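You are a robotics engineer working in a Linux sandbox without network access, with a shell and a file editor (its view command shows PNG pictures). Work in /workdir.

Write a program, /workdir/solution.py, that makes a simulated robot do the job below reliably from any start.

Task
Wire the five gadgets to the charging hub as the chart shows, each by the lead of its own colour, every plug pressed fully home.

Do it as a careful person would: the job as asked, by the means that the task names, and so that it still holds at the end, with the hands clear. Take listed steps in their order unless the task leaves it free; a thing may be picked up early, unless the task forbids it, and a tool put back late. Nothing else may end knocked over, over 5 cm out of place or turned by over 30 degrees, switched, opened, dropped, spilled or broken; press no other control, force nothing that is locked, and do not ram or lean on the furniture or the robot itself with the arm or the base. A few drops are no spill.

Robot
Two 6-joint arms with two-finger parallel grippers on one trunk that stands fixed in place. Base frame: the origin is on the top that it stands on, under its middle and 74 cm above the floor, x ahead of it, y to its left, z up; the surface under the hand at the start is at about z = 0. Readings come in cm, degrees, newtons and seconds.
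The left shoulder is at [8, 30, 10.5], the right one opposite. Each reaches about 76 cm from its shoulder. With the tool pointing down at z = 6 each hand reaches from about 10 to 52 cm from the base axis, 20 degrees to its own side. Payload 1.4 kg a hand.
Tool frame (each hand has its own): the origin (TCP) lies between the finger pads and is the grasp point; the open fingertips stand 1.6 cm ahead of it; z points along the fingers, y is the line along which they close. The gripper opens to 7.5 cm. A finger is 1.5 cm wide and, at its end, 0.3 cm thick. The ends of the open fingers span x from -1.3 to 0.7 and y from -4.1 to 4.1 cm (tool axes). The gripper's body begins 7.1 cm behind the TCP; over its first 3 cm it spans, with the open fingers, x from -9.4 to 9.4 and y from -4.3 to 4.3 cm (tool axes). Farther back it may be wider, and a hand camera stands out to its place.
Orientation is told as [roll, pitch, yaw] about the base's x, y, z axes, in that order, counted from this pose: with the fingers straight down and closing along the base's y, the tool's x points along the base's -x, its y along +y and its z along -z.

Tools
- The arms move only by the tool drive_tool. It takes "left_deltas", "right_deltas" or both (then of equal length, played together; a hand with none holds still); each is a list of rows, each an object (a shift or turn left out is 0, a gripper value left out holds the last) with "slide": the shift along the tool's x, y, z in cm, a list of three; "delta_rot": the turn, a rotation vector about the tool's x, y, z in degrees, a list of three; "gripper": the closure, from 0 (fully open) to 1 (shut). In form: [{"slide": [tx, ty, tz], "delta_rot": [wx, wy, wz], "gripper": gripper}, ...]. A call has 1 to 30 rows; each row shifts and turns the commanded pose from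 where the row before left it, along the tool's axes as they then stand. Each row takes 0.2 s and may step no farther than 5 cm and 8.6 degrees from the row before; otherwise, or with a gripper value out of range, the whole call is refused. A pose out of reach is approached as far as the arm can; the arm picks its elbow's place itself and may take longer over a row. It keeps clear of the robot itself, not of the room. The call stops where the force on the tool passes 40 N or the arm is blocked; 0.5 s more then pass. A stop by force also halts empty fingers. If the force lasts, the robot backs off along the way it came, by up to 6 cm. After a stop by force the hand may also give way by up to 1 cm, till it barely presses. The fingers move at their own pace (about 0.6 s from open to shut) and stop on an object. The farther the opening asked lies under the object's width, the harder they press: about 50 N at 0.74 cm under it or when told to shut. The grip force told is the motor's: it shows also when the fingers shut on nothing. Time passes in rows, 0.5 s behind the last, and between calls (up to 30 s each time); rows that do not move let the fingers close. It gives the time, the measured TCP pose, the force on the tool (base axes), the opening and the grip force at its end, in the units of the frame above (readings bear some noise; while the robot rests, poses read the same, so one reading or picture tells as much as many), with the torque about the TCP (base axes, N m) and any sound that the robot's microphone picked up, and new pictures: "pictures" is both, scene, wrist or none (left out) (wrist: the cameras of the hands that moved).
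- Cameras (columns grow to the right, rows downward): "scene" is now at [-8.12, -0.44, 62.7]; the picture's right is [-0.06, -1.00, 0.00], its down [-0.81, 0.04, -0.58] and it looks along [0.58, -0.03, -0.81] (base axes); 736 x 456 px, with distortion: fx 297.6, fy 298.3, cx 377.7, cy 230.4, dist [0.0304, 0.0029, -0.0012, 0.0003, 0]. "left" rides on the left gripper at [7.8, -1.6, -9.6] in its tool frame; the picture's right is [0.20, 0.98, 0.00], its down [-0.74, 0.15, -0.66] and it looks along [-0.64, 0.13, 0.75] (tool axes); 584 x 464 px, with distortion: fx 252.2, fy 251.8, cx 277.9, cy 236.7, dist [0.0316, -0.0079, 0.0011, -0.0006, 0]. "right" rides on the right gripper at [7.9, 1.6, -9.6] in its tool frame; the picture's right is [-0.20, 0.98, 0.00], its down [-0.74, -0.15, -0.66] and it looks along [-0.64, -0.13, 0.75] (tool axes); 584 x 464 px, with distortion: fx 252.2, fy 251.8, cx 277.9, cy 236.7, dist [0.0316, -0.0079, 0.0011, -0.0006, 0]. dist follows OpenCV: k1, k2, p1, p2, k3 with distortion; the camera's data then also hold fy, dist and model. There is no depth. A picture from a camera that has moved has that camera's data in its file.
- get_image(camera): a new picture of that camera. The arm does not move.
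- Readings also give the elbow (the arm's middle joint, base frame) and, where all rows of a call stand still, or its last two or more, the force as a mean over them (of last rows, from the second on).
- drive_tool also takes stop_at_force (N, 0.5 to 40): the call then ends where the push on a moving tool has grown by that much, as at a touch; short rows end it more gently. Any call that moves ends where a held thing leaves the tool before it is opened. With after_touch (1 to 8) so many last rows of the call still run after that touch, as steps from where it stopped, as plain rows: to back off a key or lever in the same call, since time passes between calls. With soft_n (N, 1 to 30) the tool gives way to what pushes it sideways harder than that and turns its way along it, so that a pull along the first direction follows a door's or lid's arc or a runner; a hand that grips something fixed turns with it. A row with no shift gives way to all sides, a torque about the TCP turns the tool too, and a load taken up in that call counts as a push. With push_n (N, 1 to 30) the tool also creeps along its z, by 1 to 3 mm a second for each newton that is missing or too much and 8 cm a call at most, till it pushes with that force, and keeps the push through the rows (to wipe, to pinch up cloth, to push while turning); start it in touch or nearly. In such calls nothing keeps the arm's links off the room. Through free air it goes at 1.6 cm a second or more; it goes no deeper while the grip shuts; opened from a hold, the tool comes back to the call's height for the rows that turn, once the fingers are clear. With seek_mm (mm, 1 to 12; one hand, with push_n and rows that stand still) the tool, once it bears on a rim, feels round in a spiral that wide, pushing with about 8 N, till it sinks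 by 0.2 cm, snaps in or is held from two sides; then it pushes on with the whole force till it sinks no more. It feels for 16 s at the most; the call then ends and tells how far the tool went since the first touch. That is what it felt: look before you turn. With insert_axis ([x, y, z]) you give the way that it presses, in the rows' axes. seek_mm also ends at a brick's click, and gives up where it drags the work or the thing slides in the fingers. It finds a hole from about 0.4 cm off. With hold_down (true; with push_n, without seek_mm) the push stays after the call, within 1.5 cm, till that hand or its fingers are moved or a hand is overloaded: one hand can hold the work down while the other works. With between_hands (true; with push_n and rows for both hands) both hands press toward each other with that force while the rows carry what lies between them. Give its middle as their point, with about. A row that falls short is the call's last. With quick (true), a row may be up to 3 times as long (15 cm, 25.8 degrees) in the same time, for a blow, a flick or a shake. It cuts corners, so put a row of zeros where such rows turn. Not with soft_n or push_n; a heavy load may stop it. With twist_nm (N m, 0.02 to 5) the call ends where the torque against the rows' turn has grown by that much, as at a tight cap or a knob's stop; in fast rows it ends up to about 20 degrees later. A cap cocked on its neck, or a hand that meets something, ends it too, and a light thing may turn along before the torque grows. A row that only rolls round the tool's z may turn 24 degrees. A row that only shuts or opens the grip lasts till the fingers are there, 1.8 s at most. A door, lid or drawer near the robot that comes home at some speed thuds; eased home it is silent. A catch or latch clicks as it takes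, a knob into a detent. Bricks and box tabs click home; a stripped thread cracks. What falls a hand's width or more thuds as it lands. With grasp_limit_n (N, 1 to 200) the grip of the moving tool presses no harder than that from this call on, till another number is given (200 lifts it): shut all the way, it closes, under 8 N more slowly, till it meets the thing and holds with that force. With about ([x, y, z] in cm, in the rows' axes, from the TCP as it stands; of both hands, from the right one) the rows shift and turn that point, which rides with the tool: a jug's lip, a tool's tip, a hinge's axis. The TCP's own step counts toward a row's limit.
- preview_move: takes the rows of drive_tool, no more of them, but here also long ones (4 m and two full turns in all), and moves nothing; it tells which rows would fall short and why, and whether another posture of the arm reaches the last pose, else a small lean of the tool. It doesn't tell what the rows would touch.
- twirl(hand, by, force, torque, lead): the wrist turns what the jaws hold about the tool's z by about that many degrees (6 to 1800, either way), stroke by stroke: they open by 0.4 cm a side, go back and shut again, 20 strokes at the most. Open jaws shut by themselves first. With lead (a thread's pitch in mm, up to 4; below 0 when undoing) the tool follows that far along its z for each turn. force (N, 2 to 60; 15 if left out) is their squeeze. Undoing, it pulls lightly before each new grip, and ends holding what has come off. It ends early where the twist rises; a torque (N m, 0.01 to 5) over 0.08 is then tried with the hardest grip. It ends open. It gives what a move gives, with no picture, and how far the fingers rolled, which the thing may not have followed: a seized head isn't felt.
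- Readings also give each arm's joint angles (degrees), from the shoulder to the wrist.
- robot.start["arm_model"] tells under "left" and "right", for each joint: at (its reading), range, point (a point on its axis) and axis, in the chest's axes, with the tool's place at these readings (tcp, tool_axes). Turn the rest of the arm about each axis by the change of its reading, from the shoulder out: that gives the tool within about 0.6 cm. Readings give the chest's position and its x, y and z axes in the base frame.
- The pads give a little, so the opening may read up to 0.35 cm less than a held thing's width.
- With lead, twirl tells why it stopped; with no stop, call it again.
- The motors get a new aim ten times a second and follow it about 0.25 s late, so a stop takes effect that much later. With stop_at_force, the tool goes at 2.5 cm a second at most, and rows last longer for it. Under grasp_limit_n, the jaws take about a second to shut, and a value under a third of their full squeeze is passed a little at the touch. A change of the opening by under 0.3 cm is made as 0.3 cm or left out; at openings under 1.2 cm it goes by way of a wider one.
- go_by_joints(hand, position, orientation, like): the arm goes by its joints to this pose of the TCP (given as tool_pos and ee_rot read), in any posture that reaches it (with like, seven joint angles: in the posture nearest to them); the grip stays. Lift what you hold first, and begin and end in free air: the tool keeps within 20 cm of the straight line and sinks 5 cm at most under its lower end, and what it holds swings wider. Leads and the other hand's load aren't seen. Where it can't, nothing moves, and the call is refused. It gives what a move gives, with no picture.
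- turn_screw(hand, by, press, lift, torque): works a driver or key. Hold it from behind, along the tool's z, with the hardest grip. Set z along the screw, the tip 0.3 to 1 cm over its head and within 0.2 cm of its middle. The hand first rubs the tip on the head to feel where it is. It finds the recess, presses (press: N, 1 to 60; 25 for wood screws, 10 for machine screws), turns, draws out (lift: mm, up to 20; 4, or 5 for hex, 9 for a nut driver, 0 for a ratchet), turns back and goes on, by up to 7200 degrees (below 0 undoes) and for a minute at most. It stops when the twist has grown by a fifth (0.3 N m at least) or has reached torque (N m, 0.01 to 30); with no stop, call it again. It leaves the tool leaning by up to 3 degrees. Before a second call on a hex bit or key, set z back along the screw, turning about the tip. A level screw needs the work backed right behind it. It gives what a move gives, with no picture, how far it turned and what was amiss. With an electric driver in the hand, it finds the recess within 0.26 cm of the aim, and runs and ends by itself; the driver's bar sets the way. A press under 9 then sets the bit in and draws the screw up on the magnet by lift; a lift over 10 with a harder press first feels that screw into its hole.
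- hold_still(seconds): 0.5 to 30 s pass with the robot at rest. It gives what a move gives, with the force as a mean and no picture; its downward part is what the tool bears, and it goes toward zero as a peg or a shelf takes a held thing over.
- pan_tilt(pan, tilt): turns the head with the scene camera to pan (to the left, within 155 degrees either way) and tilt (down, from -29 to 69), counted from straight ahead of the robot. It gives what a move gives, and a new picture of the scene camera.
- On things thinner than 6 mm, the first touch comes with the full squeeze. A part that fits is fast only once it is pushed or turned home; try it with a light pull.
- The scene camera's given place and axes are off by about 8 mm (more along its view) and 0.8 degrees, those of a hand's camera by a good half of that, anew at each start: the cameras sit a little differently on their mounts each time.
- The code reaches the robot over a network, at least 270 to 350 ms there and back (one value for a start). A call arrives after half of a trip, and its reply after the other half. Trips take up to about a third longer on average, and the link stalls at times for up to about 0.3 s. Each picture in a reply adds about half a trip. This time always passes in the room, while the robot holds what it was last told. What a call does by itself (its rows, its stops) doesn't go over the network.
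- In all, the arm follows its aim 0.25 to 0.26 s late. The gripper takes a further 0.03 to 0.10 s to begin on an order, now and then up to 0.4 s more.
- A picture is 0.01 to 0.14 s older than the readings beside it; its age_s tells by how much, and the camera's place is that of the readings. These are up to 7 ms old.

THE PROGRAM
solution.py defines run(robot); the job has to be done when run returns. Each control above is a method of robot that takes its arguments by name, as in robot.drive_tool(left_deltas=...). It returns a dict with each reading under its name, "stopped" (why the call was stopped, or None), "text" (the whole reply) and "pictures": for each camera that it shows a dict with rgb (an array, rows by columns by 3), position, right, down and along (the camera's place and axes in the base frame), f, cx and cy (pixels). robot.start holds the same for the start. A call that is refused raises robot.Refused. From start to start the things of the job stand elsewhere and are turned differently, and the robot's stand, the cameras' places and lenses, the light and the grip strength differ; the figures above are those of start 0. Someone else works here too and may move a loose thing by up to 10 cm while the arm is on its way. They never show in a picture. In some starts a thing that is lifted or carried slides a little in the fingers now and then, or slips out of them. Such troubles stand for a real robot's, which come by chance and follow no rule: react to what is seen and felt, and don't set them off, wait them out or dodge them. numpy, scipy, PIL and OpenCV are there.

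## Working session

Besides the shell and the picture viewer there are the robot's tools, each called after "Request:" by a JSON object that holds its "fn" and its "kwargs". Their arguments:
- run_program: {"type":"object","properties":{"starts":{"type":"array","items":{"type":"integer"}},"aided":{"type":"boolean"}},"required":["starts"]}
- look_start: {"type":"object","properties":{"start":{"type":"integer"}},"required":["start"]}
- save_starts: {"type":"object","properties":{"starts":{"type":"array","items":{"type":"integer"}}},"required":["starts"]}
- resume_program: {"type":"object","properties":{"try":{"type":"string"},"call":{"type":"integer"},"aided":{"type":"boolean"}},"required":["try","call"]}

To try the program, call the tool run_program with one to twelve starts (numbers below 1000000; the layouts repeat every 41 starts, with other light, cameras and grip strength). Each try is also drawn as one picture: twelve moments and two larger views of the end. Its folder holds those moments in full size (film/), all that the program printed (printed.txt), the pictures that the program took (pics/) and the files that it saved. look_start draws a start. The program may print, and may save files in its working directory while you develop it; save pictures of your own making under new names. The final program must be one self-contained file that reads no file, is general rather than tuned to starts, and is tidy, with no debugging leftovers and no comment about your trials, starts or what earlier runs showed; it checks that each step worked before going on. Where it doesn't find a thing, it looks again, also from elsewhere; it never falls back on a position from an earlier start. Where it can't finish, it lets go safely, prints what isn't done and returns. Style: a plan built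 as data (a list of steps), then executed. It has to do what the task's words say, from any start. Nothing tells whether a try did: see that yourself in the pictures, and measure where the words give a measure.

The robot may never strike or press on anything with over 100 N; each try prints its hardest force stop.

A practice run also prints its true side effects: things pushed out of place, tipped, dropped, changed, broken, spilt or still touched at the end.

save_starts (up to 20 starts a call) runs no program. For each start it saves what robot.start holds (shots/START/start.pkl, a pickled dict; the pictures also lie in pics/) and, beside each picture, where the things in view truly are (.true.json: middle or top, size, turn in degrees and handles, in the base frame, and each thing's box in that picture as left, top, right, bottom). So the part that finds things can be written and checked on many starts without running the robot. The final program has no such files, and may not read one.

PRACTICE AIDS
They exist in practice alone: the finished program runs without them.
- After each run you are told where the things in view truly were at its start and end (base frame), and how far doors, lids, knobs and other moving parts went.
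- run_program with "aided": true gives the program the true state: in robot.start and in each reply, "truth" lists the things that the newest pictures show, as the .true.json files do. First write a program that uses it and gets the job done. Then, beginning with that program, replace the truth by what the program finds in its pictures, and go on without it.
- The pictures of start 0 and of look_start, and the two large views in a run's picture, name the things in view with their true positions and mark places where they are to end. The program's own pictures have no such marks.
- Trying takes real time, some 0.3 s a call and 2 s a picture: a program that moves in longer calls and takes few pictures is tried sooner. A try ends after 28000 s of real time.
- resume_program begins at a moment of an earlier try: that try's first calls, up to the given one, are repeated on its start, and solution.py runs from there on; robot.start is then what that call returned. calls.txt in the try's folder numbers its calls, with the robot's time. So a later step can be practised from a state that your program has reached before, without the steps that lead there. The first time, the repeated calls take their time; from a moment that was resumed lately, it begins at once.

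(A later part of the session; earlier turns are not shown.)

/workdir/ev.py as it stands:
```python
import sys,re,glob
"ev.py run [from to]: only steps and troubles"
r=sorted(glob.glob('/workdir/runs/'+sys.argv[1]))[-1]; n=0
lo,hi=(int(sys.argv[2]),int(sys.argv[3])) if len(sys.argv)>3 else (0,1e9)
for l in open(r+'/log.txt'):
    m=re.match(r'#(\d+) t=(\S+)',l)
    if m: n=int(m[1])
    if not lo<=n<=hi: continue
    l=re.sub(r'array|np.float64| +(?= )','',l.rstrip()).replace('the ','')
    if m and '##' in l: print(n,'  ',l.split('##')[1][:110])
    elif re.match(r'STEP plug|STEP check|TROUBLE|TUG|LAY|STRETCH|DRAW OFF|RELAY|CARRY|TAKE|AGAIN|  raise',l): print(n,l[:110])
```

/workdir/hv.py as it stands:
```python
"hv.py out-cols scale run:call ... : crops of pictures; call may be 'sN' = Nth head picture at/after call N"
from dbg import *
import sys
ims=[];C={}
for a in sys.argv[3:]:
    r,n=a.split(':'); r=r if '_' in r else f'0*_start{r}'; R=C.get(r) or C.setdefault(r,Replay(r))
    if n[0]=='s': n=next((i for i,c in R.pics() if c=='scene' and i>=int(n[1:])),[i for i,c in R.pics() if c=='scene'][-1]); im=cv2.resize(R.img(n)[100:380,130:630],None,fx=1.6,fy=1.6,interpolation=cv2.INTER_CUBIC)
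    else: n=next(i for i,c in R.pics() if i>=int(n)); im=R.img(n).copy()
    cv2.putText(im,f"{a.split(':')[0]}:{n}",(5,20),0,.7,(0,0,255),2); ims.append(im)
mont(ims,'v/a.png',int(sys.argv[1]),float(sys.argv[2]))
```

View /workdir/v/a.png

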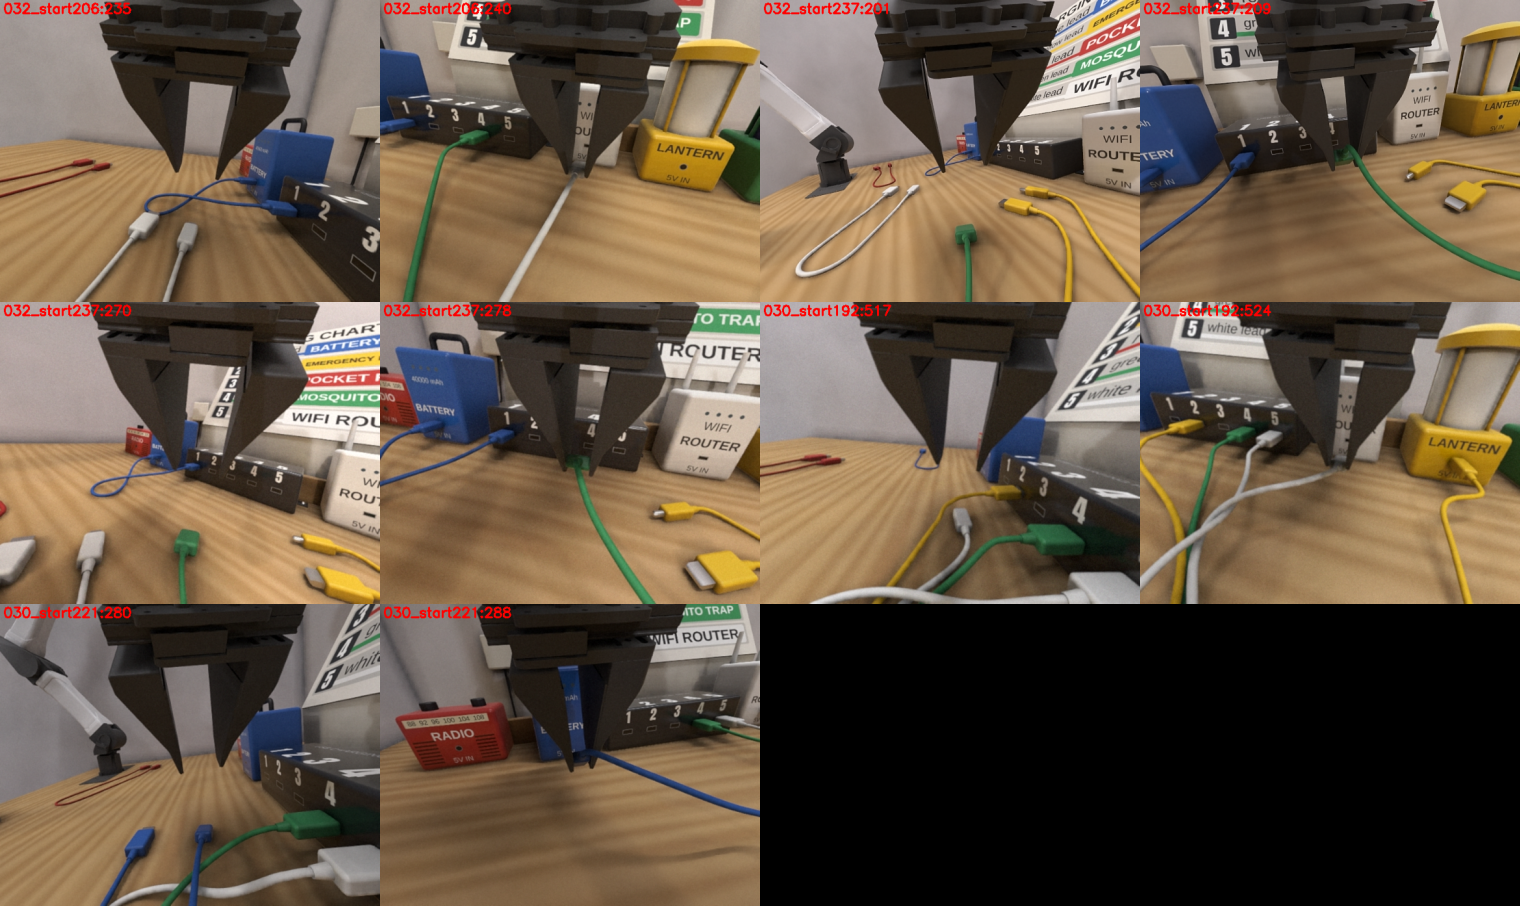

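```bash
cd /workdir && python3 ev.py 032_start237 195 800 | cut -c1-170; cat runs/032_start237/printed.txt
```

```text
195 STEP plug green lead into port 4
199 TAKE green hub [25.63 -9.43 75.03] right
232     ['stopped in row 6 (right hand): force on tool passed its limit at 44 N (readings are from after stop); comma
232 TROUBLE right arm stopped: stopped in row 6 (right hand): force on tool passed its limit at 44 N (readings are
235 STEP plug green lead into port 4
239 TUG green hub [44.25 0.81 -9.9 ] [ 39.14 1.08 386.1 ] [-14. 0. 0.] left [ 0. 0. -1.]
243     ['heard: snap']
245     ['stopped in row 4 (left hand): force on tool passed its limit at 40 N (readings are from after stop); comman
245 TROUBLE left arm stopped: stopped in row 4 (left hand): force on tool passed its limit at 40 N (readings are f
247 STEP plug green lead into port 4
251 TUG green hub [44.24 0.76 -5.04] [ 38.13 0.44 381.96] [-14. 0. 0.] left [ 0. 0. -1.]
261     ['heard: pop']
268 TAKE green hub [29.25 2.11 24.86] left
288     ['heard: snap']
291 STEP plug yellow lead into emergency lantern
295 LAY yellow gadget [ 25.41 -28.17 195.23] right 0 {'gadget': ([ 37.3 , -21.91, 31.57]), 'hub': ([ 35.21, -17.61
314 TAKE yellow gadget [ 37.16 -23.71 19.95] right
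332     ['heard: snap']
335 STEP plug yellow lead into port 2
339 TAKE yellow hub [ 38.05 -20.84 32.97] right
345 TROUBLE hub is no longer where it was
348 STEP plug yellow lead into port 2
352 TAKE yellow hub [37.99 7.82 26.84] right
360 TROUBLE hub is no longer where it was
363 STEP plug yellow lead into port 2
367 TAKE yellow hub [37.26 7.46 1.62] left
374 TROUBLE hub is no longer where it was
377 STEP plug yellow lead into port 2
381 TAKE yellow hub [37.39 8.09 26.85] right
388 TROUBLE fingers have not closed on yellow plug alone
391 STEP plug white lead into wifi router
395 TAKE white gadget [23.38 7.65 60.69] right
415     ['heard: snap']
418 STEP plug white lead into port 5
425 CARRY yellow [36.59 -3.83 3.13] [ 46.31 -21.36 0. ] right [ 0.91 0. -0.42]
442 CARRY yellow [ 42.36 -21.34 25.06] [ 46.31 -22.55 0. ] right [ 0.91 0. -0.42]
453     ['stopped in row 26 (right hand): force on tool passed its limit at 42 N (readings are from after stop); comm
462 RELAY white hub [ 30.88 -14.37 124.46] [29.26 -2.37 75. ] left [-0.05 -0. 1.66] [-0.67 0. -0.74]
481 TAKE white hub [ 29.52 -3.37 116.05] right
483 TROUBLE white plug is no longer where it was
486 STEP plug white lead into port 5
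492 TAKE white hub [ 30. -3.49 115.3 ] right
494 TROUBLE white plug is no longer where it was
497 STEP plug white lead into port 5
503 TAKE white hub [ 30.25 -2.73 113.27] right
505 TROUBLE white plug is no longer where it was
508 STEP plug white lead into port 5
515 CARRY yellow [28.37 -0.99 33.47] [ 43.31 -21.63 0. ] right [ 0.91 0. -0.42]
529 TROUBLE no arm gets at hub's socket for white lead
529 STEP plug red lead into pocket radio
530 LAY red gadget [ 17.45 15.46 183.91] left 0 {'gadget': ([30.66, 32.13, 60. ]), 'hub': ([26.85, 34.33, 60. ])} 
547 TAKE red gadget [31.8 30.87 60.75] left
562     ['heard: snap']
565 STEP plug red lead into port 3
572 CARRY yellow [29.09 -0.01 33.25] [ 46.31 -21.54 0. ] right [ 0.88 0.23 -0.42]
586 TROUBLE no arm gets at hub's socket for red lead
586 STEP plug red lead into port 3
590 CARRY yellow [21.88 0.47 35.48] [ 43.31 -21.4 0. ] right [ 0.91 0. -0.42]
614     ['heard: pop']
620 TAKE red hub [25.48 37.95 56.5 ] left
637     ['heard: snap']
640 STEP check that every plug is home
644 TROUBLE left arm cannot reach that far
644 STEP check that every plug is home
645 TROUBLE left arm cannot reach that far
645 STEP check that every plug is home
646 TROUBLE left arm cannot reach that far
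646 STEP check that every plug is home
647 TROUBLE left arm cannot reach that far
648 STEP plug in leads that arch over a gadget
649 STEP plug yellow lead into port 2
650 TAKE yellow hub [ 33.12 -17.38 57.66] right
667     ['heard: snap']
670 STEP plug white lead into port 5
674 RELAY white hub [ 30.02 -4.18 123.4 ] [35.26 1.82 45. ] right [-1.99 0. 1.74] [ 0.34 0. -0.94]
690 TAKE white hub [34.2 1.53 81. ] right
709     ['heard: snap']
712 STEP check that every plug is home
716 TROUBLE right arm cannot reach that far
716 STEP check that every plug is home
717 TROUBLE right arm cannot reach that far
717 STEP check that every plug is home
718 TROUBLE right arm cannot reach that far
718 STEP check that every plug is home
719 TROUBLE right arm cannot reach that far
720 STEP plug in leads that arch over a gadget
721 STEP check that every plug is home
722 TROUBLE right arm cannot reach that far
722 STEP check that every plug is home
723 TROUBLE right arm cannot reach that far
723 STEP check that every plug is home
724 TROUBLE right arm cannot reach that far
724 STEP check that every plug is home
725 TROUBLE right arm cannot reach that far
Not done: check that every plug is home
```

```bash
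cd /workdir && python3 hv.py 2 0.9 032_start237:s198 032_start237:s239 032_start237:s268 032_start237:s339 032_start237:s365 032_start237:s640
```

```text
(no output)
```

View /workdir/v/a.png

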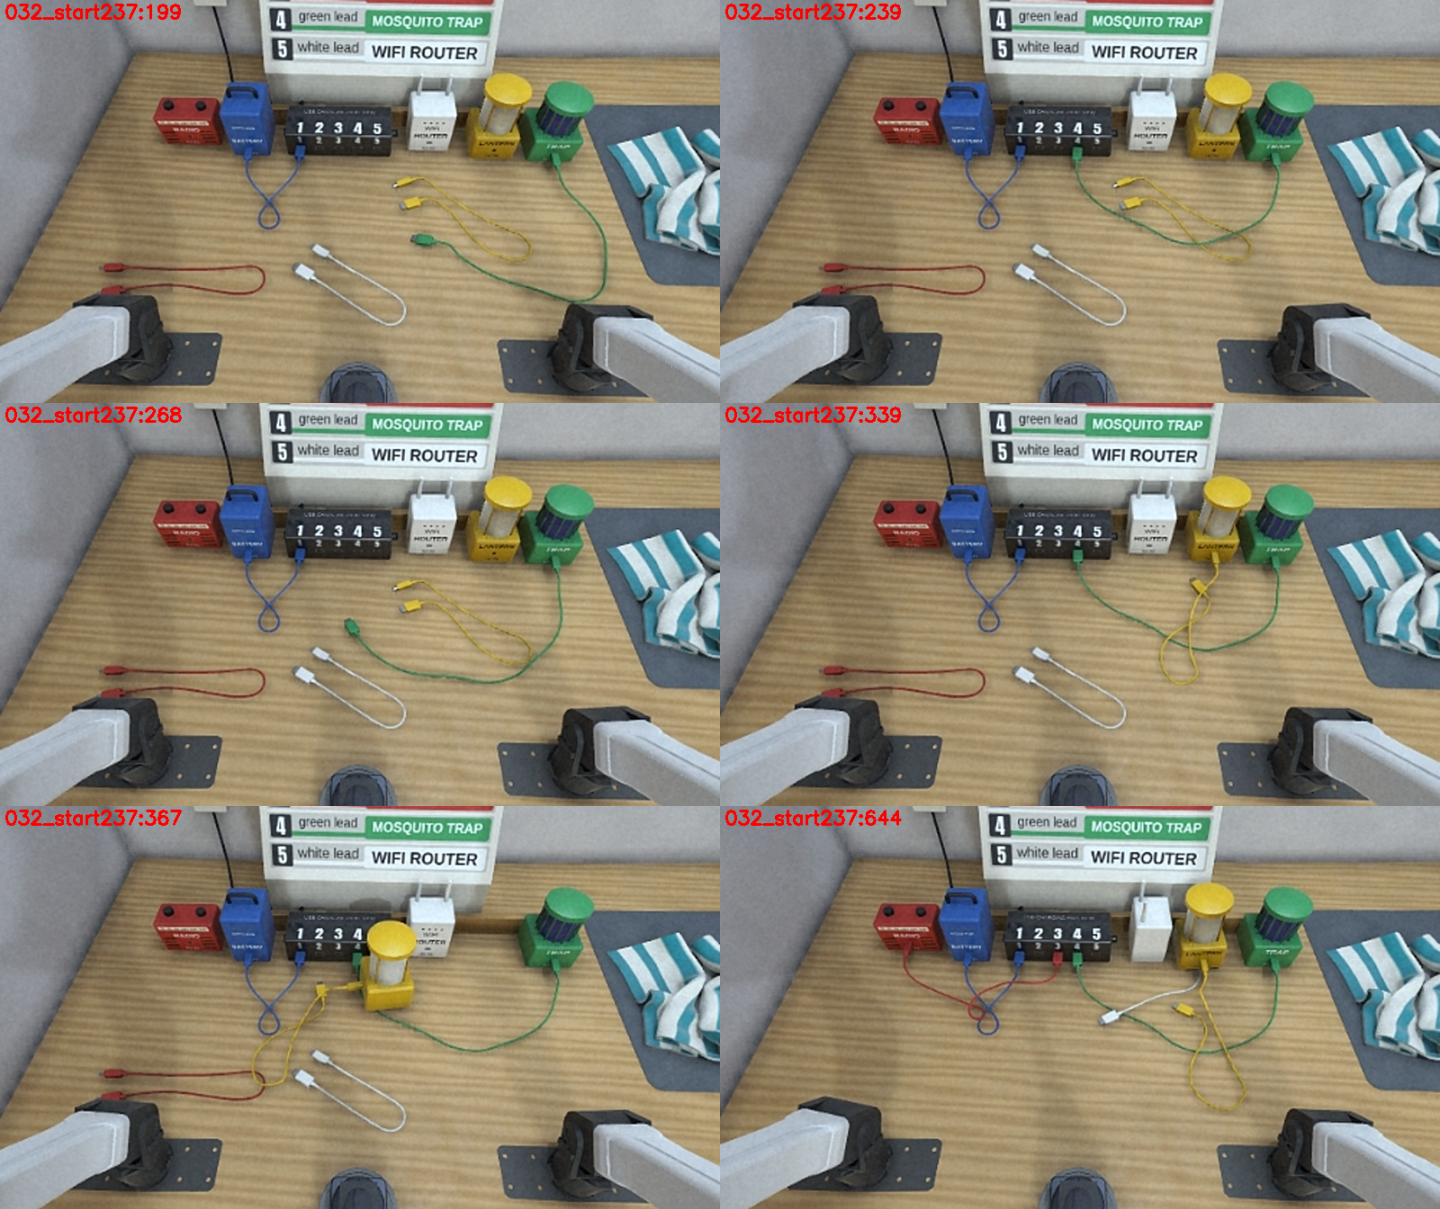

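```bash
cd /workdir && grep -n "def plane_grid" -A5 parts/p2_view.py; cat t_under.py; cat parts/p7_gadgets.py
```

```text
51:def plane_grid(origin, across, down, across_steps, down_steps):
52-    return origin + across_steps[None, :, None] * across + down_steps[:, None, None] * down
53-
54-
55-def matched_rays(views):
56-    """Features seen in two views: the two view numbers and the two rays in camera axes."""
from t_len import *
for r in sorted(glob.glob('runs/028_*')+glob.glob('runs/030_*')):
    if '194' in r or not glob.glob(r+'/calls*.pkl'): continue
    L=open(r+'/log.txt').read().splitlines(); R=Replay(r[5:]); n=0
    for i,l in enumerate(L):
        if m:=re.match(r'#(\d+)',l): n=int(m[1])
        if m:=re.match(r'(TAKE|RELAY) (\w+) (\w+) \[(.*?)\]',l):
            c,e=m[2],m[3]; pose=np.array(m[4].split(),float)
            if (c,other_end(e)) not in R.at(n).plugged: continue
            st=R.at(n)
            if distance(pose,st.socket(c,other_end(e))[2])>22: continue
            k=max(i for i,cam in R.pics() if cam=='scene' and i<=n); st,_,view,_=R.look(k)
            robot=[drum(5,0,12),*(s for a in st.arms for s in a.solids(a.q,a.opening))]
            st.scene=view,covered(view,robot,1),colour_shares(view,st.hub-[15,0,0],25); st.loose={c:{e:pose}}
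            t=trace_lead(st,c,other_end(e))[0]; t=t[:len(t)//3]
            d=np.hypot(*(t[:,:2]-(pose-1.35*along(pose[2]))[:2]).T)
            if d.min()<3:
                nxt=next((x for x in L[i+1:] if re.match('TROUBLE|STEP|TAKE|CARRY|PUSH|RELAY',x)),'')
                print(r[5:],n,m[1],c,e,pose,round(d.min(),1),d.argmin(),nxt[:70],flush=True)


# ---------------------------------------------------------------- standing the gadgets against the rail

# From the hub outward on either side: each gadget, and how far from the hub's middle it may stand.
ROWS = {1: (("blue", 20.0), ("red", 30.5)), -1: (("white", 21.0), ("yellow", 30.5), ("green", 40.5))}
# How each may be taken: the thickness between the fingers, the height of the TCP, the hand's headings and its tilts.
FROM_ABOVE = (90, -90), (0, 15, 30, 42)
FROM_ROUND = (0, 15, -15, 30, -30, 45, -45, 60, -60, 75, -75, 90, -90), (65,)
HOLDS = {"red": [(6.0, 6.4, *FROM_ABOVE)],
         "white": [(6.5, 8.9, *FROM_ABOVE)],
         "blue": [(5.5, 12.9, (0,), (65, 50)), (0.7, 13.3, *FROM_ABOVE)],  # its handle, by the ends or by the sides
         "yellow": [(6.2, 7.4, *FROM_ROUND)],
         "green": [(6.6, 7.4, *FROM_ROUND)]}
FARTHEST_SOCKET = 73.4  # to the side
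LIFT = 1.8
PUSH_TILT = 45
FINGER_FRONT = np.array([-1.3, 0, 1.6])
FINGER_HEEL = np.array([0.7, 0, 1.6])


def face_middle(body, pose):
    return placed(np.array([-body.depth / 2, 0, 0]), pose)


def squared_y(body, pose):
    """Where a gadget comes to stand when a push on its face has turned it square."""
    return 0.7 * face_middle(body, pose)[1] + 0.3 * pose[1]


def slots(station):
    """A place at the rail for each gadget: within reach of its lead and of an arm, and as near as can be to where it stands."""
    places = {}
    for side, row in ROWS.items():
        edge = HUB.width / 2 + HUB_TAB
        too_far = max(side * station.hub[1] + row[-1][1] - FARTHEST_SOCKET, 0)
        for colour, farthest in row:
            body = GADGETS[colour]
            out = side * (squared_y(body, station.gadgets[colour]) - station.hub[1])
            out = max(min(out, farthest - too_far), edge + 0.7 + body.width / 2)
            places[colour] = np.array([rail_x(station.hub) - body.depth / 2, station.hub[1] + side * out, 0])
            edge = out + body.width / 2
    return places


def stands_at(station, colour, slot, leeway=1.0):
    """Whether a gadget stands in its slot.  Once it has been pushed there, that counts for more than the head's measure."""
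    leeway += 0.6 * min(station.pushes[colour], 2)
    return (abs(station.gadgets[colour] - slot) < leeway * np.array([0.5, 0.8, 2.5])).all()


def outline_points(body, pose, heights=(0, 5.8)):
    corners = body_hull(body, pose)[[0, 2, 6, 4]]
    return np.vstack([np.linspace(a, b, 5, endpoint=False) + z * UP
                      for a, b in zip(corners, np.roll(corners, -1, 0)) for z in heights])


def room_for(station, colour, pose):
    """The gap that a gadget would have to the other gadgets and the hub at this pose."""
    points = outline_points(GADGETS[colour], pose)
    hub = (*station.hub, HUB.depth / 2, HUB.width / 2 + HUB_TAB + 0.2, HUB.height)
    return Room.gaps(np.c_[points, np.zeros(len(points))], (hub, *station.room(without=[colour]).boxes[2:])).min()


def tool_at(pose, hold, rise=0.0):
    """The tool's pose for a hold, which is given in the frame of a thing at this pose."""
    return placed(hold[0], pose) + rise * UP, rz(pose[2]) @ hold[1]


def drawn_back(pose, by):
    return pose[0] - by * pose[1][:, 2], pose[1]


def gadget_holds(colour):
    for thickness, height, headings, tilts in HOLDS[colour]:
        for tilt, heading in itertools.product(tilts, headings):
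            yield (height * UP - (0.008 if colour == "blue" else 0.015) * tilt * along(heading), aim(heading, tilt)), thickness


def way_out(arm, pose, room, opening):
    """The nearest pose, back from a grip and maybe with the wrist eased, at which the open hand is clear of the room."""
    for by, ease in itertools.product((5, 7, 9, 11), (0, 10, 20)):
        place, axes = drawn_back(pose, by)
        clear = place, turn(-ease * along(bearing(place - arm_base(arm.hand)) + 90)) @ axes
        if arm.reaches([clear], room, 0.8, opening):
            return clear
    return None


def plan_carry(station, colour, goal):
    """How a gadget can be carried to a goal: the arm, the hold, its thickness, the first and last pose and the path.  Or None."""
    pose, body, room = station.gadgets[colour], GADGETS[colour], station.room(without=[colour])
    for (hold, thickness), arm in itertools.product(gadget_holds(colour), station.arms):
        opening = min(OPENING, thickness + 3)
        if not arm.reaches([drawn_back(tool_at(place, hold), by) for place in (pose, goal) for by in (0, 3)], room, 0.3, opening):
            continue
        ends = [way_out(arm, tool_at(place, hold), replace(room, boxes=(*room.boxes, box_round(body, place))), opening)
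                for place in (pose, goal)]
        if all(ends):
            points = (outline_points(body, (0, 0, 0), (0, 5.8, min(body.height, 12))) - hold[0]) @ hold[1]
            loaded = replace(room, load=tuple(np.c_[points, np.zeros(len(points))]))
            path = arm.level_route(tool_at(pose, hold, LIFT), tool_at(goal, hold, LIFT), loaded, thickness, (0, RAIL_HEIGHT))
            if path:
                return arm, hold, thickness, *ends, path
    return None


def check_gadget(station, arm, colour):
    """Makes sure with the hand's camera that a gadget still stands there; gives its place as seen."""
    pose = station.gadgets[colour]
    view, hidden = arm.look()
    others = [(HUB, station.hub), *((GADGETS[name], place) for name, place in station.gadgets.items())]
    nearer = [body_hull(body, place) for body, place in others if distance(place, view.position) < distance(pose, view.position) - 3]
    hidden = hidden | covered(view, nearer + [rail_solid(station.hub, 1.0)] * bool(pose[0] > rail_x(station.hub)))
    values = evidence(colour_shares(view, pose, 20), colour) * ~hidden
    outline, solids = Outline(view, values), GADGETS[colour].solids
    if colour == "white" and view.position[2] > 14:  # in the shade, a white side takes on the table's colour
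        solids = [top_of(solid) for solid in solids]
    seen = (covered(view, [placed(solid, pose) for solid in solids]) & ~hidden).sum() + 1
    place, share = best_fit(lambda p: sum(outline.total(placed(solid, (*p, pose[2]))) for solid in solids) / seen
                            - 0.05 * distance(p, pose) ** 2, pose[:2], (0.7, 0.7))
    note("check_gadget", colour, place - pose[:2], round(share, 2), seen)  #DEV
    if seen < 500 or share > 0.25 and distance(place, pose) < 1.8:
        return np.array([*place, pose[2]])
    if was_missed(station, GADGETS[colour].name, pose):  # the head has looked again and still sees it there
        return pose
    station.misses.append((GADGETS[colour].name, pose))
    raise Trouble(f"the {GADGETS[colour].name} is no longer where it was")


def carry_gadget(station, colour, goal, arm, hold, thickness, before, after, path):
    pose, opening = station.gadgets[colour], min(OPENING, thickness + 3)
    taken = tool_at(pose, hold)
    arm.travel(arm.model.joints(*before), station.room(), opening=opening, look=True)
    seen = check_gadget(station, arm, colour)
    if colour not in station.measured:
        across = taken[1][:, 1]
        taken = taken[0] + across * ((seen - pose) @ across), taken[1]
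    arm.settle(*drawn_back(taken, 3), within=0.15, step=1.5)
    arm.move(*taken, step=1.0)
    arm.shut()
    note("gadget width", arm.opening, arm.pose[0] - taken[0])  #DEV
    if abs(arm.opening - thickness) > 0.6:
        raise Trouble(f"the {GADGETS[colour].name} was missed")
    middle = (5 * UP - hold[0]) @ hold[1]
    weight = 3.0
    for _ in range(3):
        arm.move(taken[0] + LIFT * UP, taken[1], push=(weight * UP, middle), step=1.0)
        weight = np.clip(arm.exerted(UP, middle), 0, 14)
        note("weight", weight, arm.pose[0] - taken[0])  #DEV
    arm.follow(path, push=(weight * UP, middle), step=1.5)
    if arm.opening < thickness - 0.6:
        raise Trouble(f"the {GADGETS[colour].name} has slipped")
    put = tool_at(goal, hold)
    arm.move(*put, push=(0 * UP, middle), step=0.6)
    arm.open(opening)
    station.gadgets[colour], station.pushes[colour] = goal, 0
    arm.move(*drawn_back(put, 3), step=1.5)
    arm.move(*after, step=2.0)


def pushing_pose(x, y, rise=0.0):
    """The tool's pose with the front of its fingertips at this place."""
    axes = aim(0, PUSH_TILT)
    return np.array([x, y, 2.7 + rise]) - axes @ FINGER_FRONT, axes


def plan_push(station, colour, slot, leeway):
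    """An arm that can push a gadget straight back into its slot, and the place to begin at, or None."""
    pose, body = station.gadgets[colour], GADGETS[colour]
    if abs(squared_y(body, pose) - slot[1]) > 0.4 * leeway ** 2 or abs(pose[2]) > 18 * leeway or pose[0] > slot[0] + 1:
        return None
    if min(room_for(station, colour, place) for place in np.linspace(pose, slot, 6)) < -0.3 * leeway ** 2:
        return None
    start = np.array([body_hull(body, pose)[:, 0].min() - 2, face_middle(body, pose)[1]])
    poses = [pushing_pose(*start - [1, 0], 5), *(pushing_pose(*place) for place in np.linspace(start, face_middle(body, slot)[:2], 4))]
    for arm in sorted(station.arms, key=lambda arm: distance(arm_base(arm.hand), slot)):
        if arm.reaches(poses, station.room(without=[colour]), 0.1, 4.5):
            return arm, start
    return None


def push_gadget(station, colour, slot, arm, start):
    """Pushes a gadget with two fingertips till its back lies flat against the rail."""
    body = GADGETS[colour]
    x, y, _ = face_middle(body, slot)
    arm.travel(arm.model.joints(*pushing_pose(*start - [1, 0], 5)), station.room(), opening=min(body.width - 2.8, 6.5), look=True)
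    check_gadget(station, arm, colour)
    arm.move(*pushing_pose(*start))
    arm.move(*pushing_pose(x, y), push=(0 * UP, FINGER_FRONT), step=0.7)
    arm.move(*pushing_pose(x, y), push=(9 * along(0), FINGER_FRONT), step=0.5, still=1)
    note("pushed", arm.pose[0] - pushing_pose(x, y)[0], arm.exerted(along(0), FINGER_FRONT))  #DEV
    station.gadgets[colour] = slot
    station.pushes[colour] += 1
    arm.follow(arm.straight(pushing_pose(x - 4, y, 1)) + [arm.model.joints(*pushing_pose(x - 5, y, 4))])


def astray(station, places):
    """The gadgets that are not in their slots.  One that has its plug counts only if it stands well out from the rail."""
    return [colour for colour, place in places.items() if not stands_at(station, colour, place)
            and ((colour, "gadget") not in station.plugged or station.gadgets[colour][0] < place[0] - 4)]


def next_push(station, places, leeway=1.0):
    """A gadget that can be pushed into its slot, the slot and the plan.  Or None."""
    for colour in astray(station, places):
        plan = plan_push(station, colour, places[colour], leeway)
        if plan:
            return colour, places[colour], *plan
    return None


def next_carry(station, places):
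    """A gadget that can be set down before its slot, the nearer the better, that goal and the plan.  Or None."""
    for gap, colour in itertools.product((1.0, 4.0, 11.0, 15.0), astray(station, places)):
        pose, goal = station.gadgets[colour], places[colour] - [gap, 0, 0]
        in_line = abs(squared_y(GADGETS[colour], pose) - goal[1]) < 0.4 and abs(pose[2]) < 4
        if room_for(station, colour, goal) > 0.2 and not (in_line and goal[0] - 5 < pose[0] < places[colour][0] + 1):
            plan = plan_carry(station, colour, goal)
            if plan:
                return colour, goal, *plan
    return None


def stand_gadgets(station, colours=tuple(GADGETS)):
    """Stands gadgets square against the rail, so that the rail takes the push of their plugs."""
    clearings, moves = 0, dict.fromkeys(GADGETS, 0)
    while max(moves.values()) < 6:
        survey_plugs(station)
        places = {colour: place for colour, place in slots(station).items() if colour in colours}
        note("slots", places)  #DEV
        if not astray(station, places):
            return
        push = next_push(station, places)
        carry = None if push else next_carry(station, places)
        if carry:
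            colour, goal = carry[:2]
            if clearings < 4 and clear_way(station, [box_round(GADGETS[colour], place) for place in (goal, places[colour])]):
                clearings += 1
                continue
            note("CARRY", colour, station.gadgets[colour], goal, carry[2].hand, carry[3][1][:, 2])  #DEV
            carry_gadget(station, *carry)
            moves[colour] += 1
        push = push or next_push(station, places, 1.0 if carry else 2.2)
        if not (push or carry):
            break
        while push:
            note("PUSH", push[0], station.gadgets[push[0]], push[1], push[2].hand)  #DEV
            push_gadget(station, *push)
            moves[push[0]] += 1
            push = next_push(station, places)
    raise Trouble("the gadgets do not stand against the rail")
```

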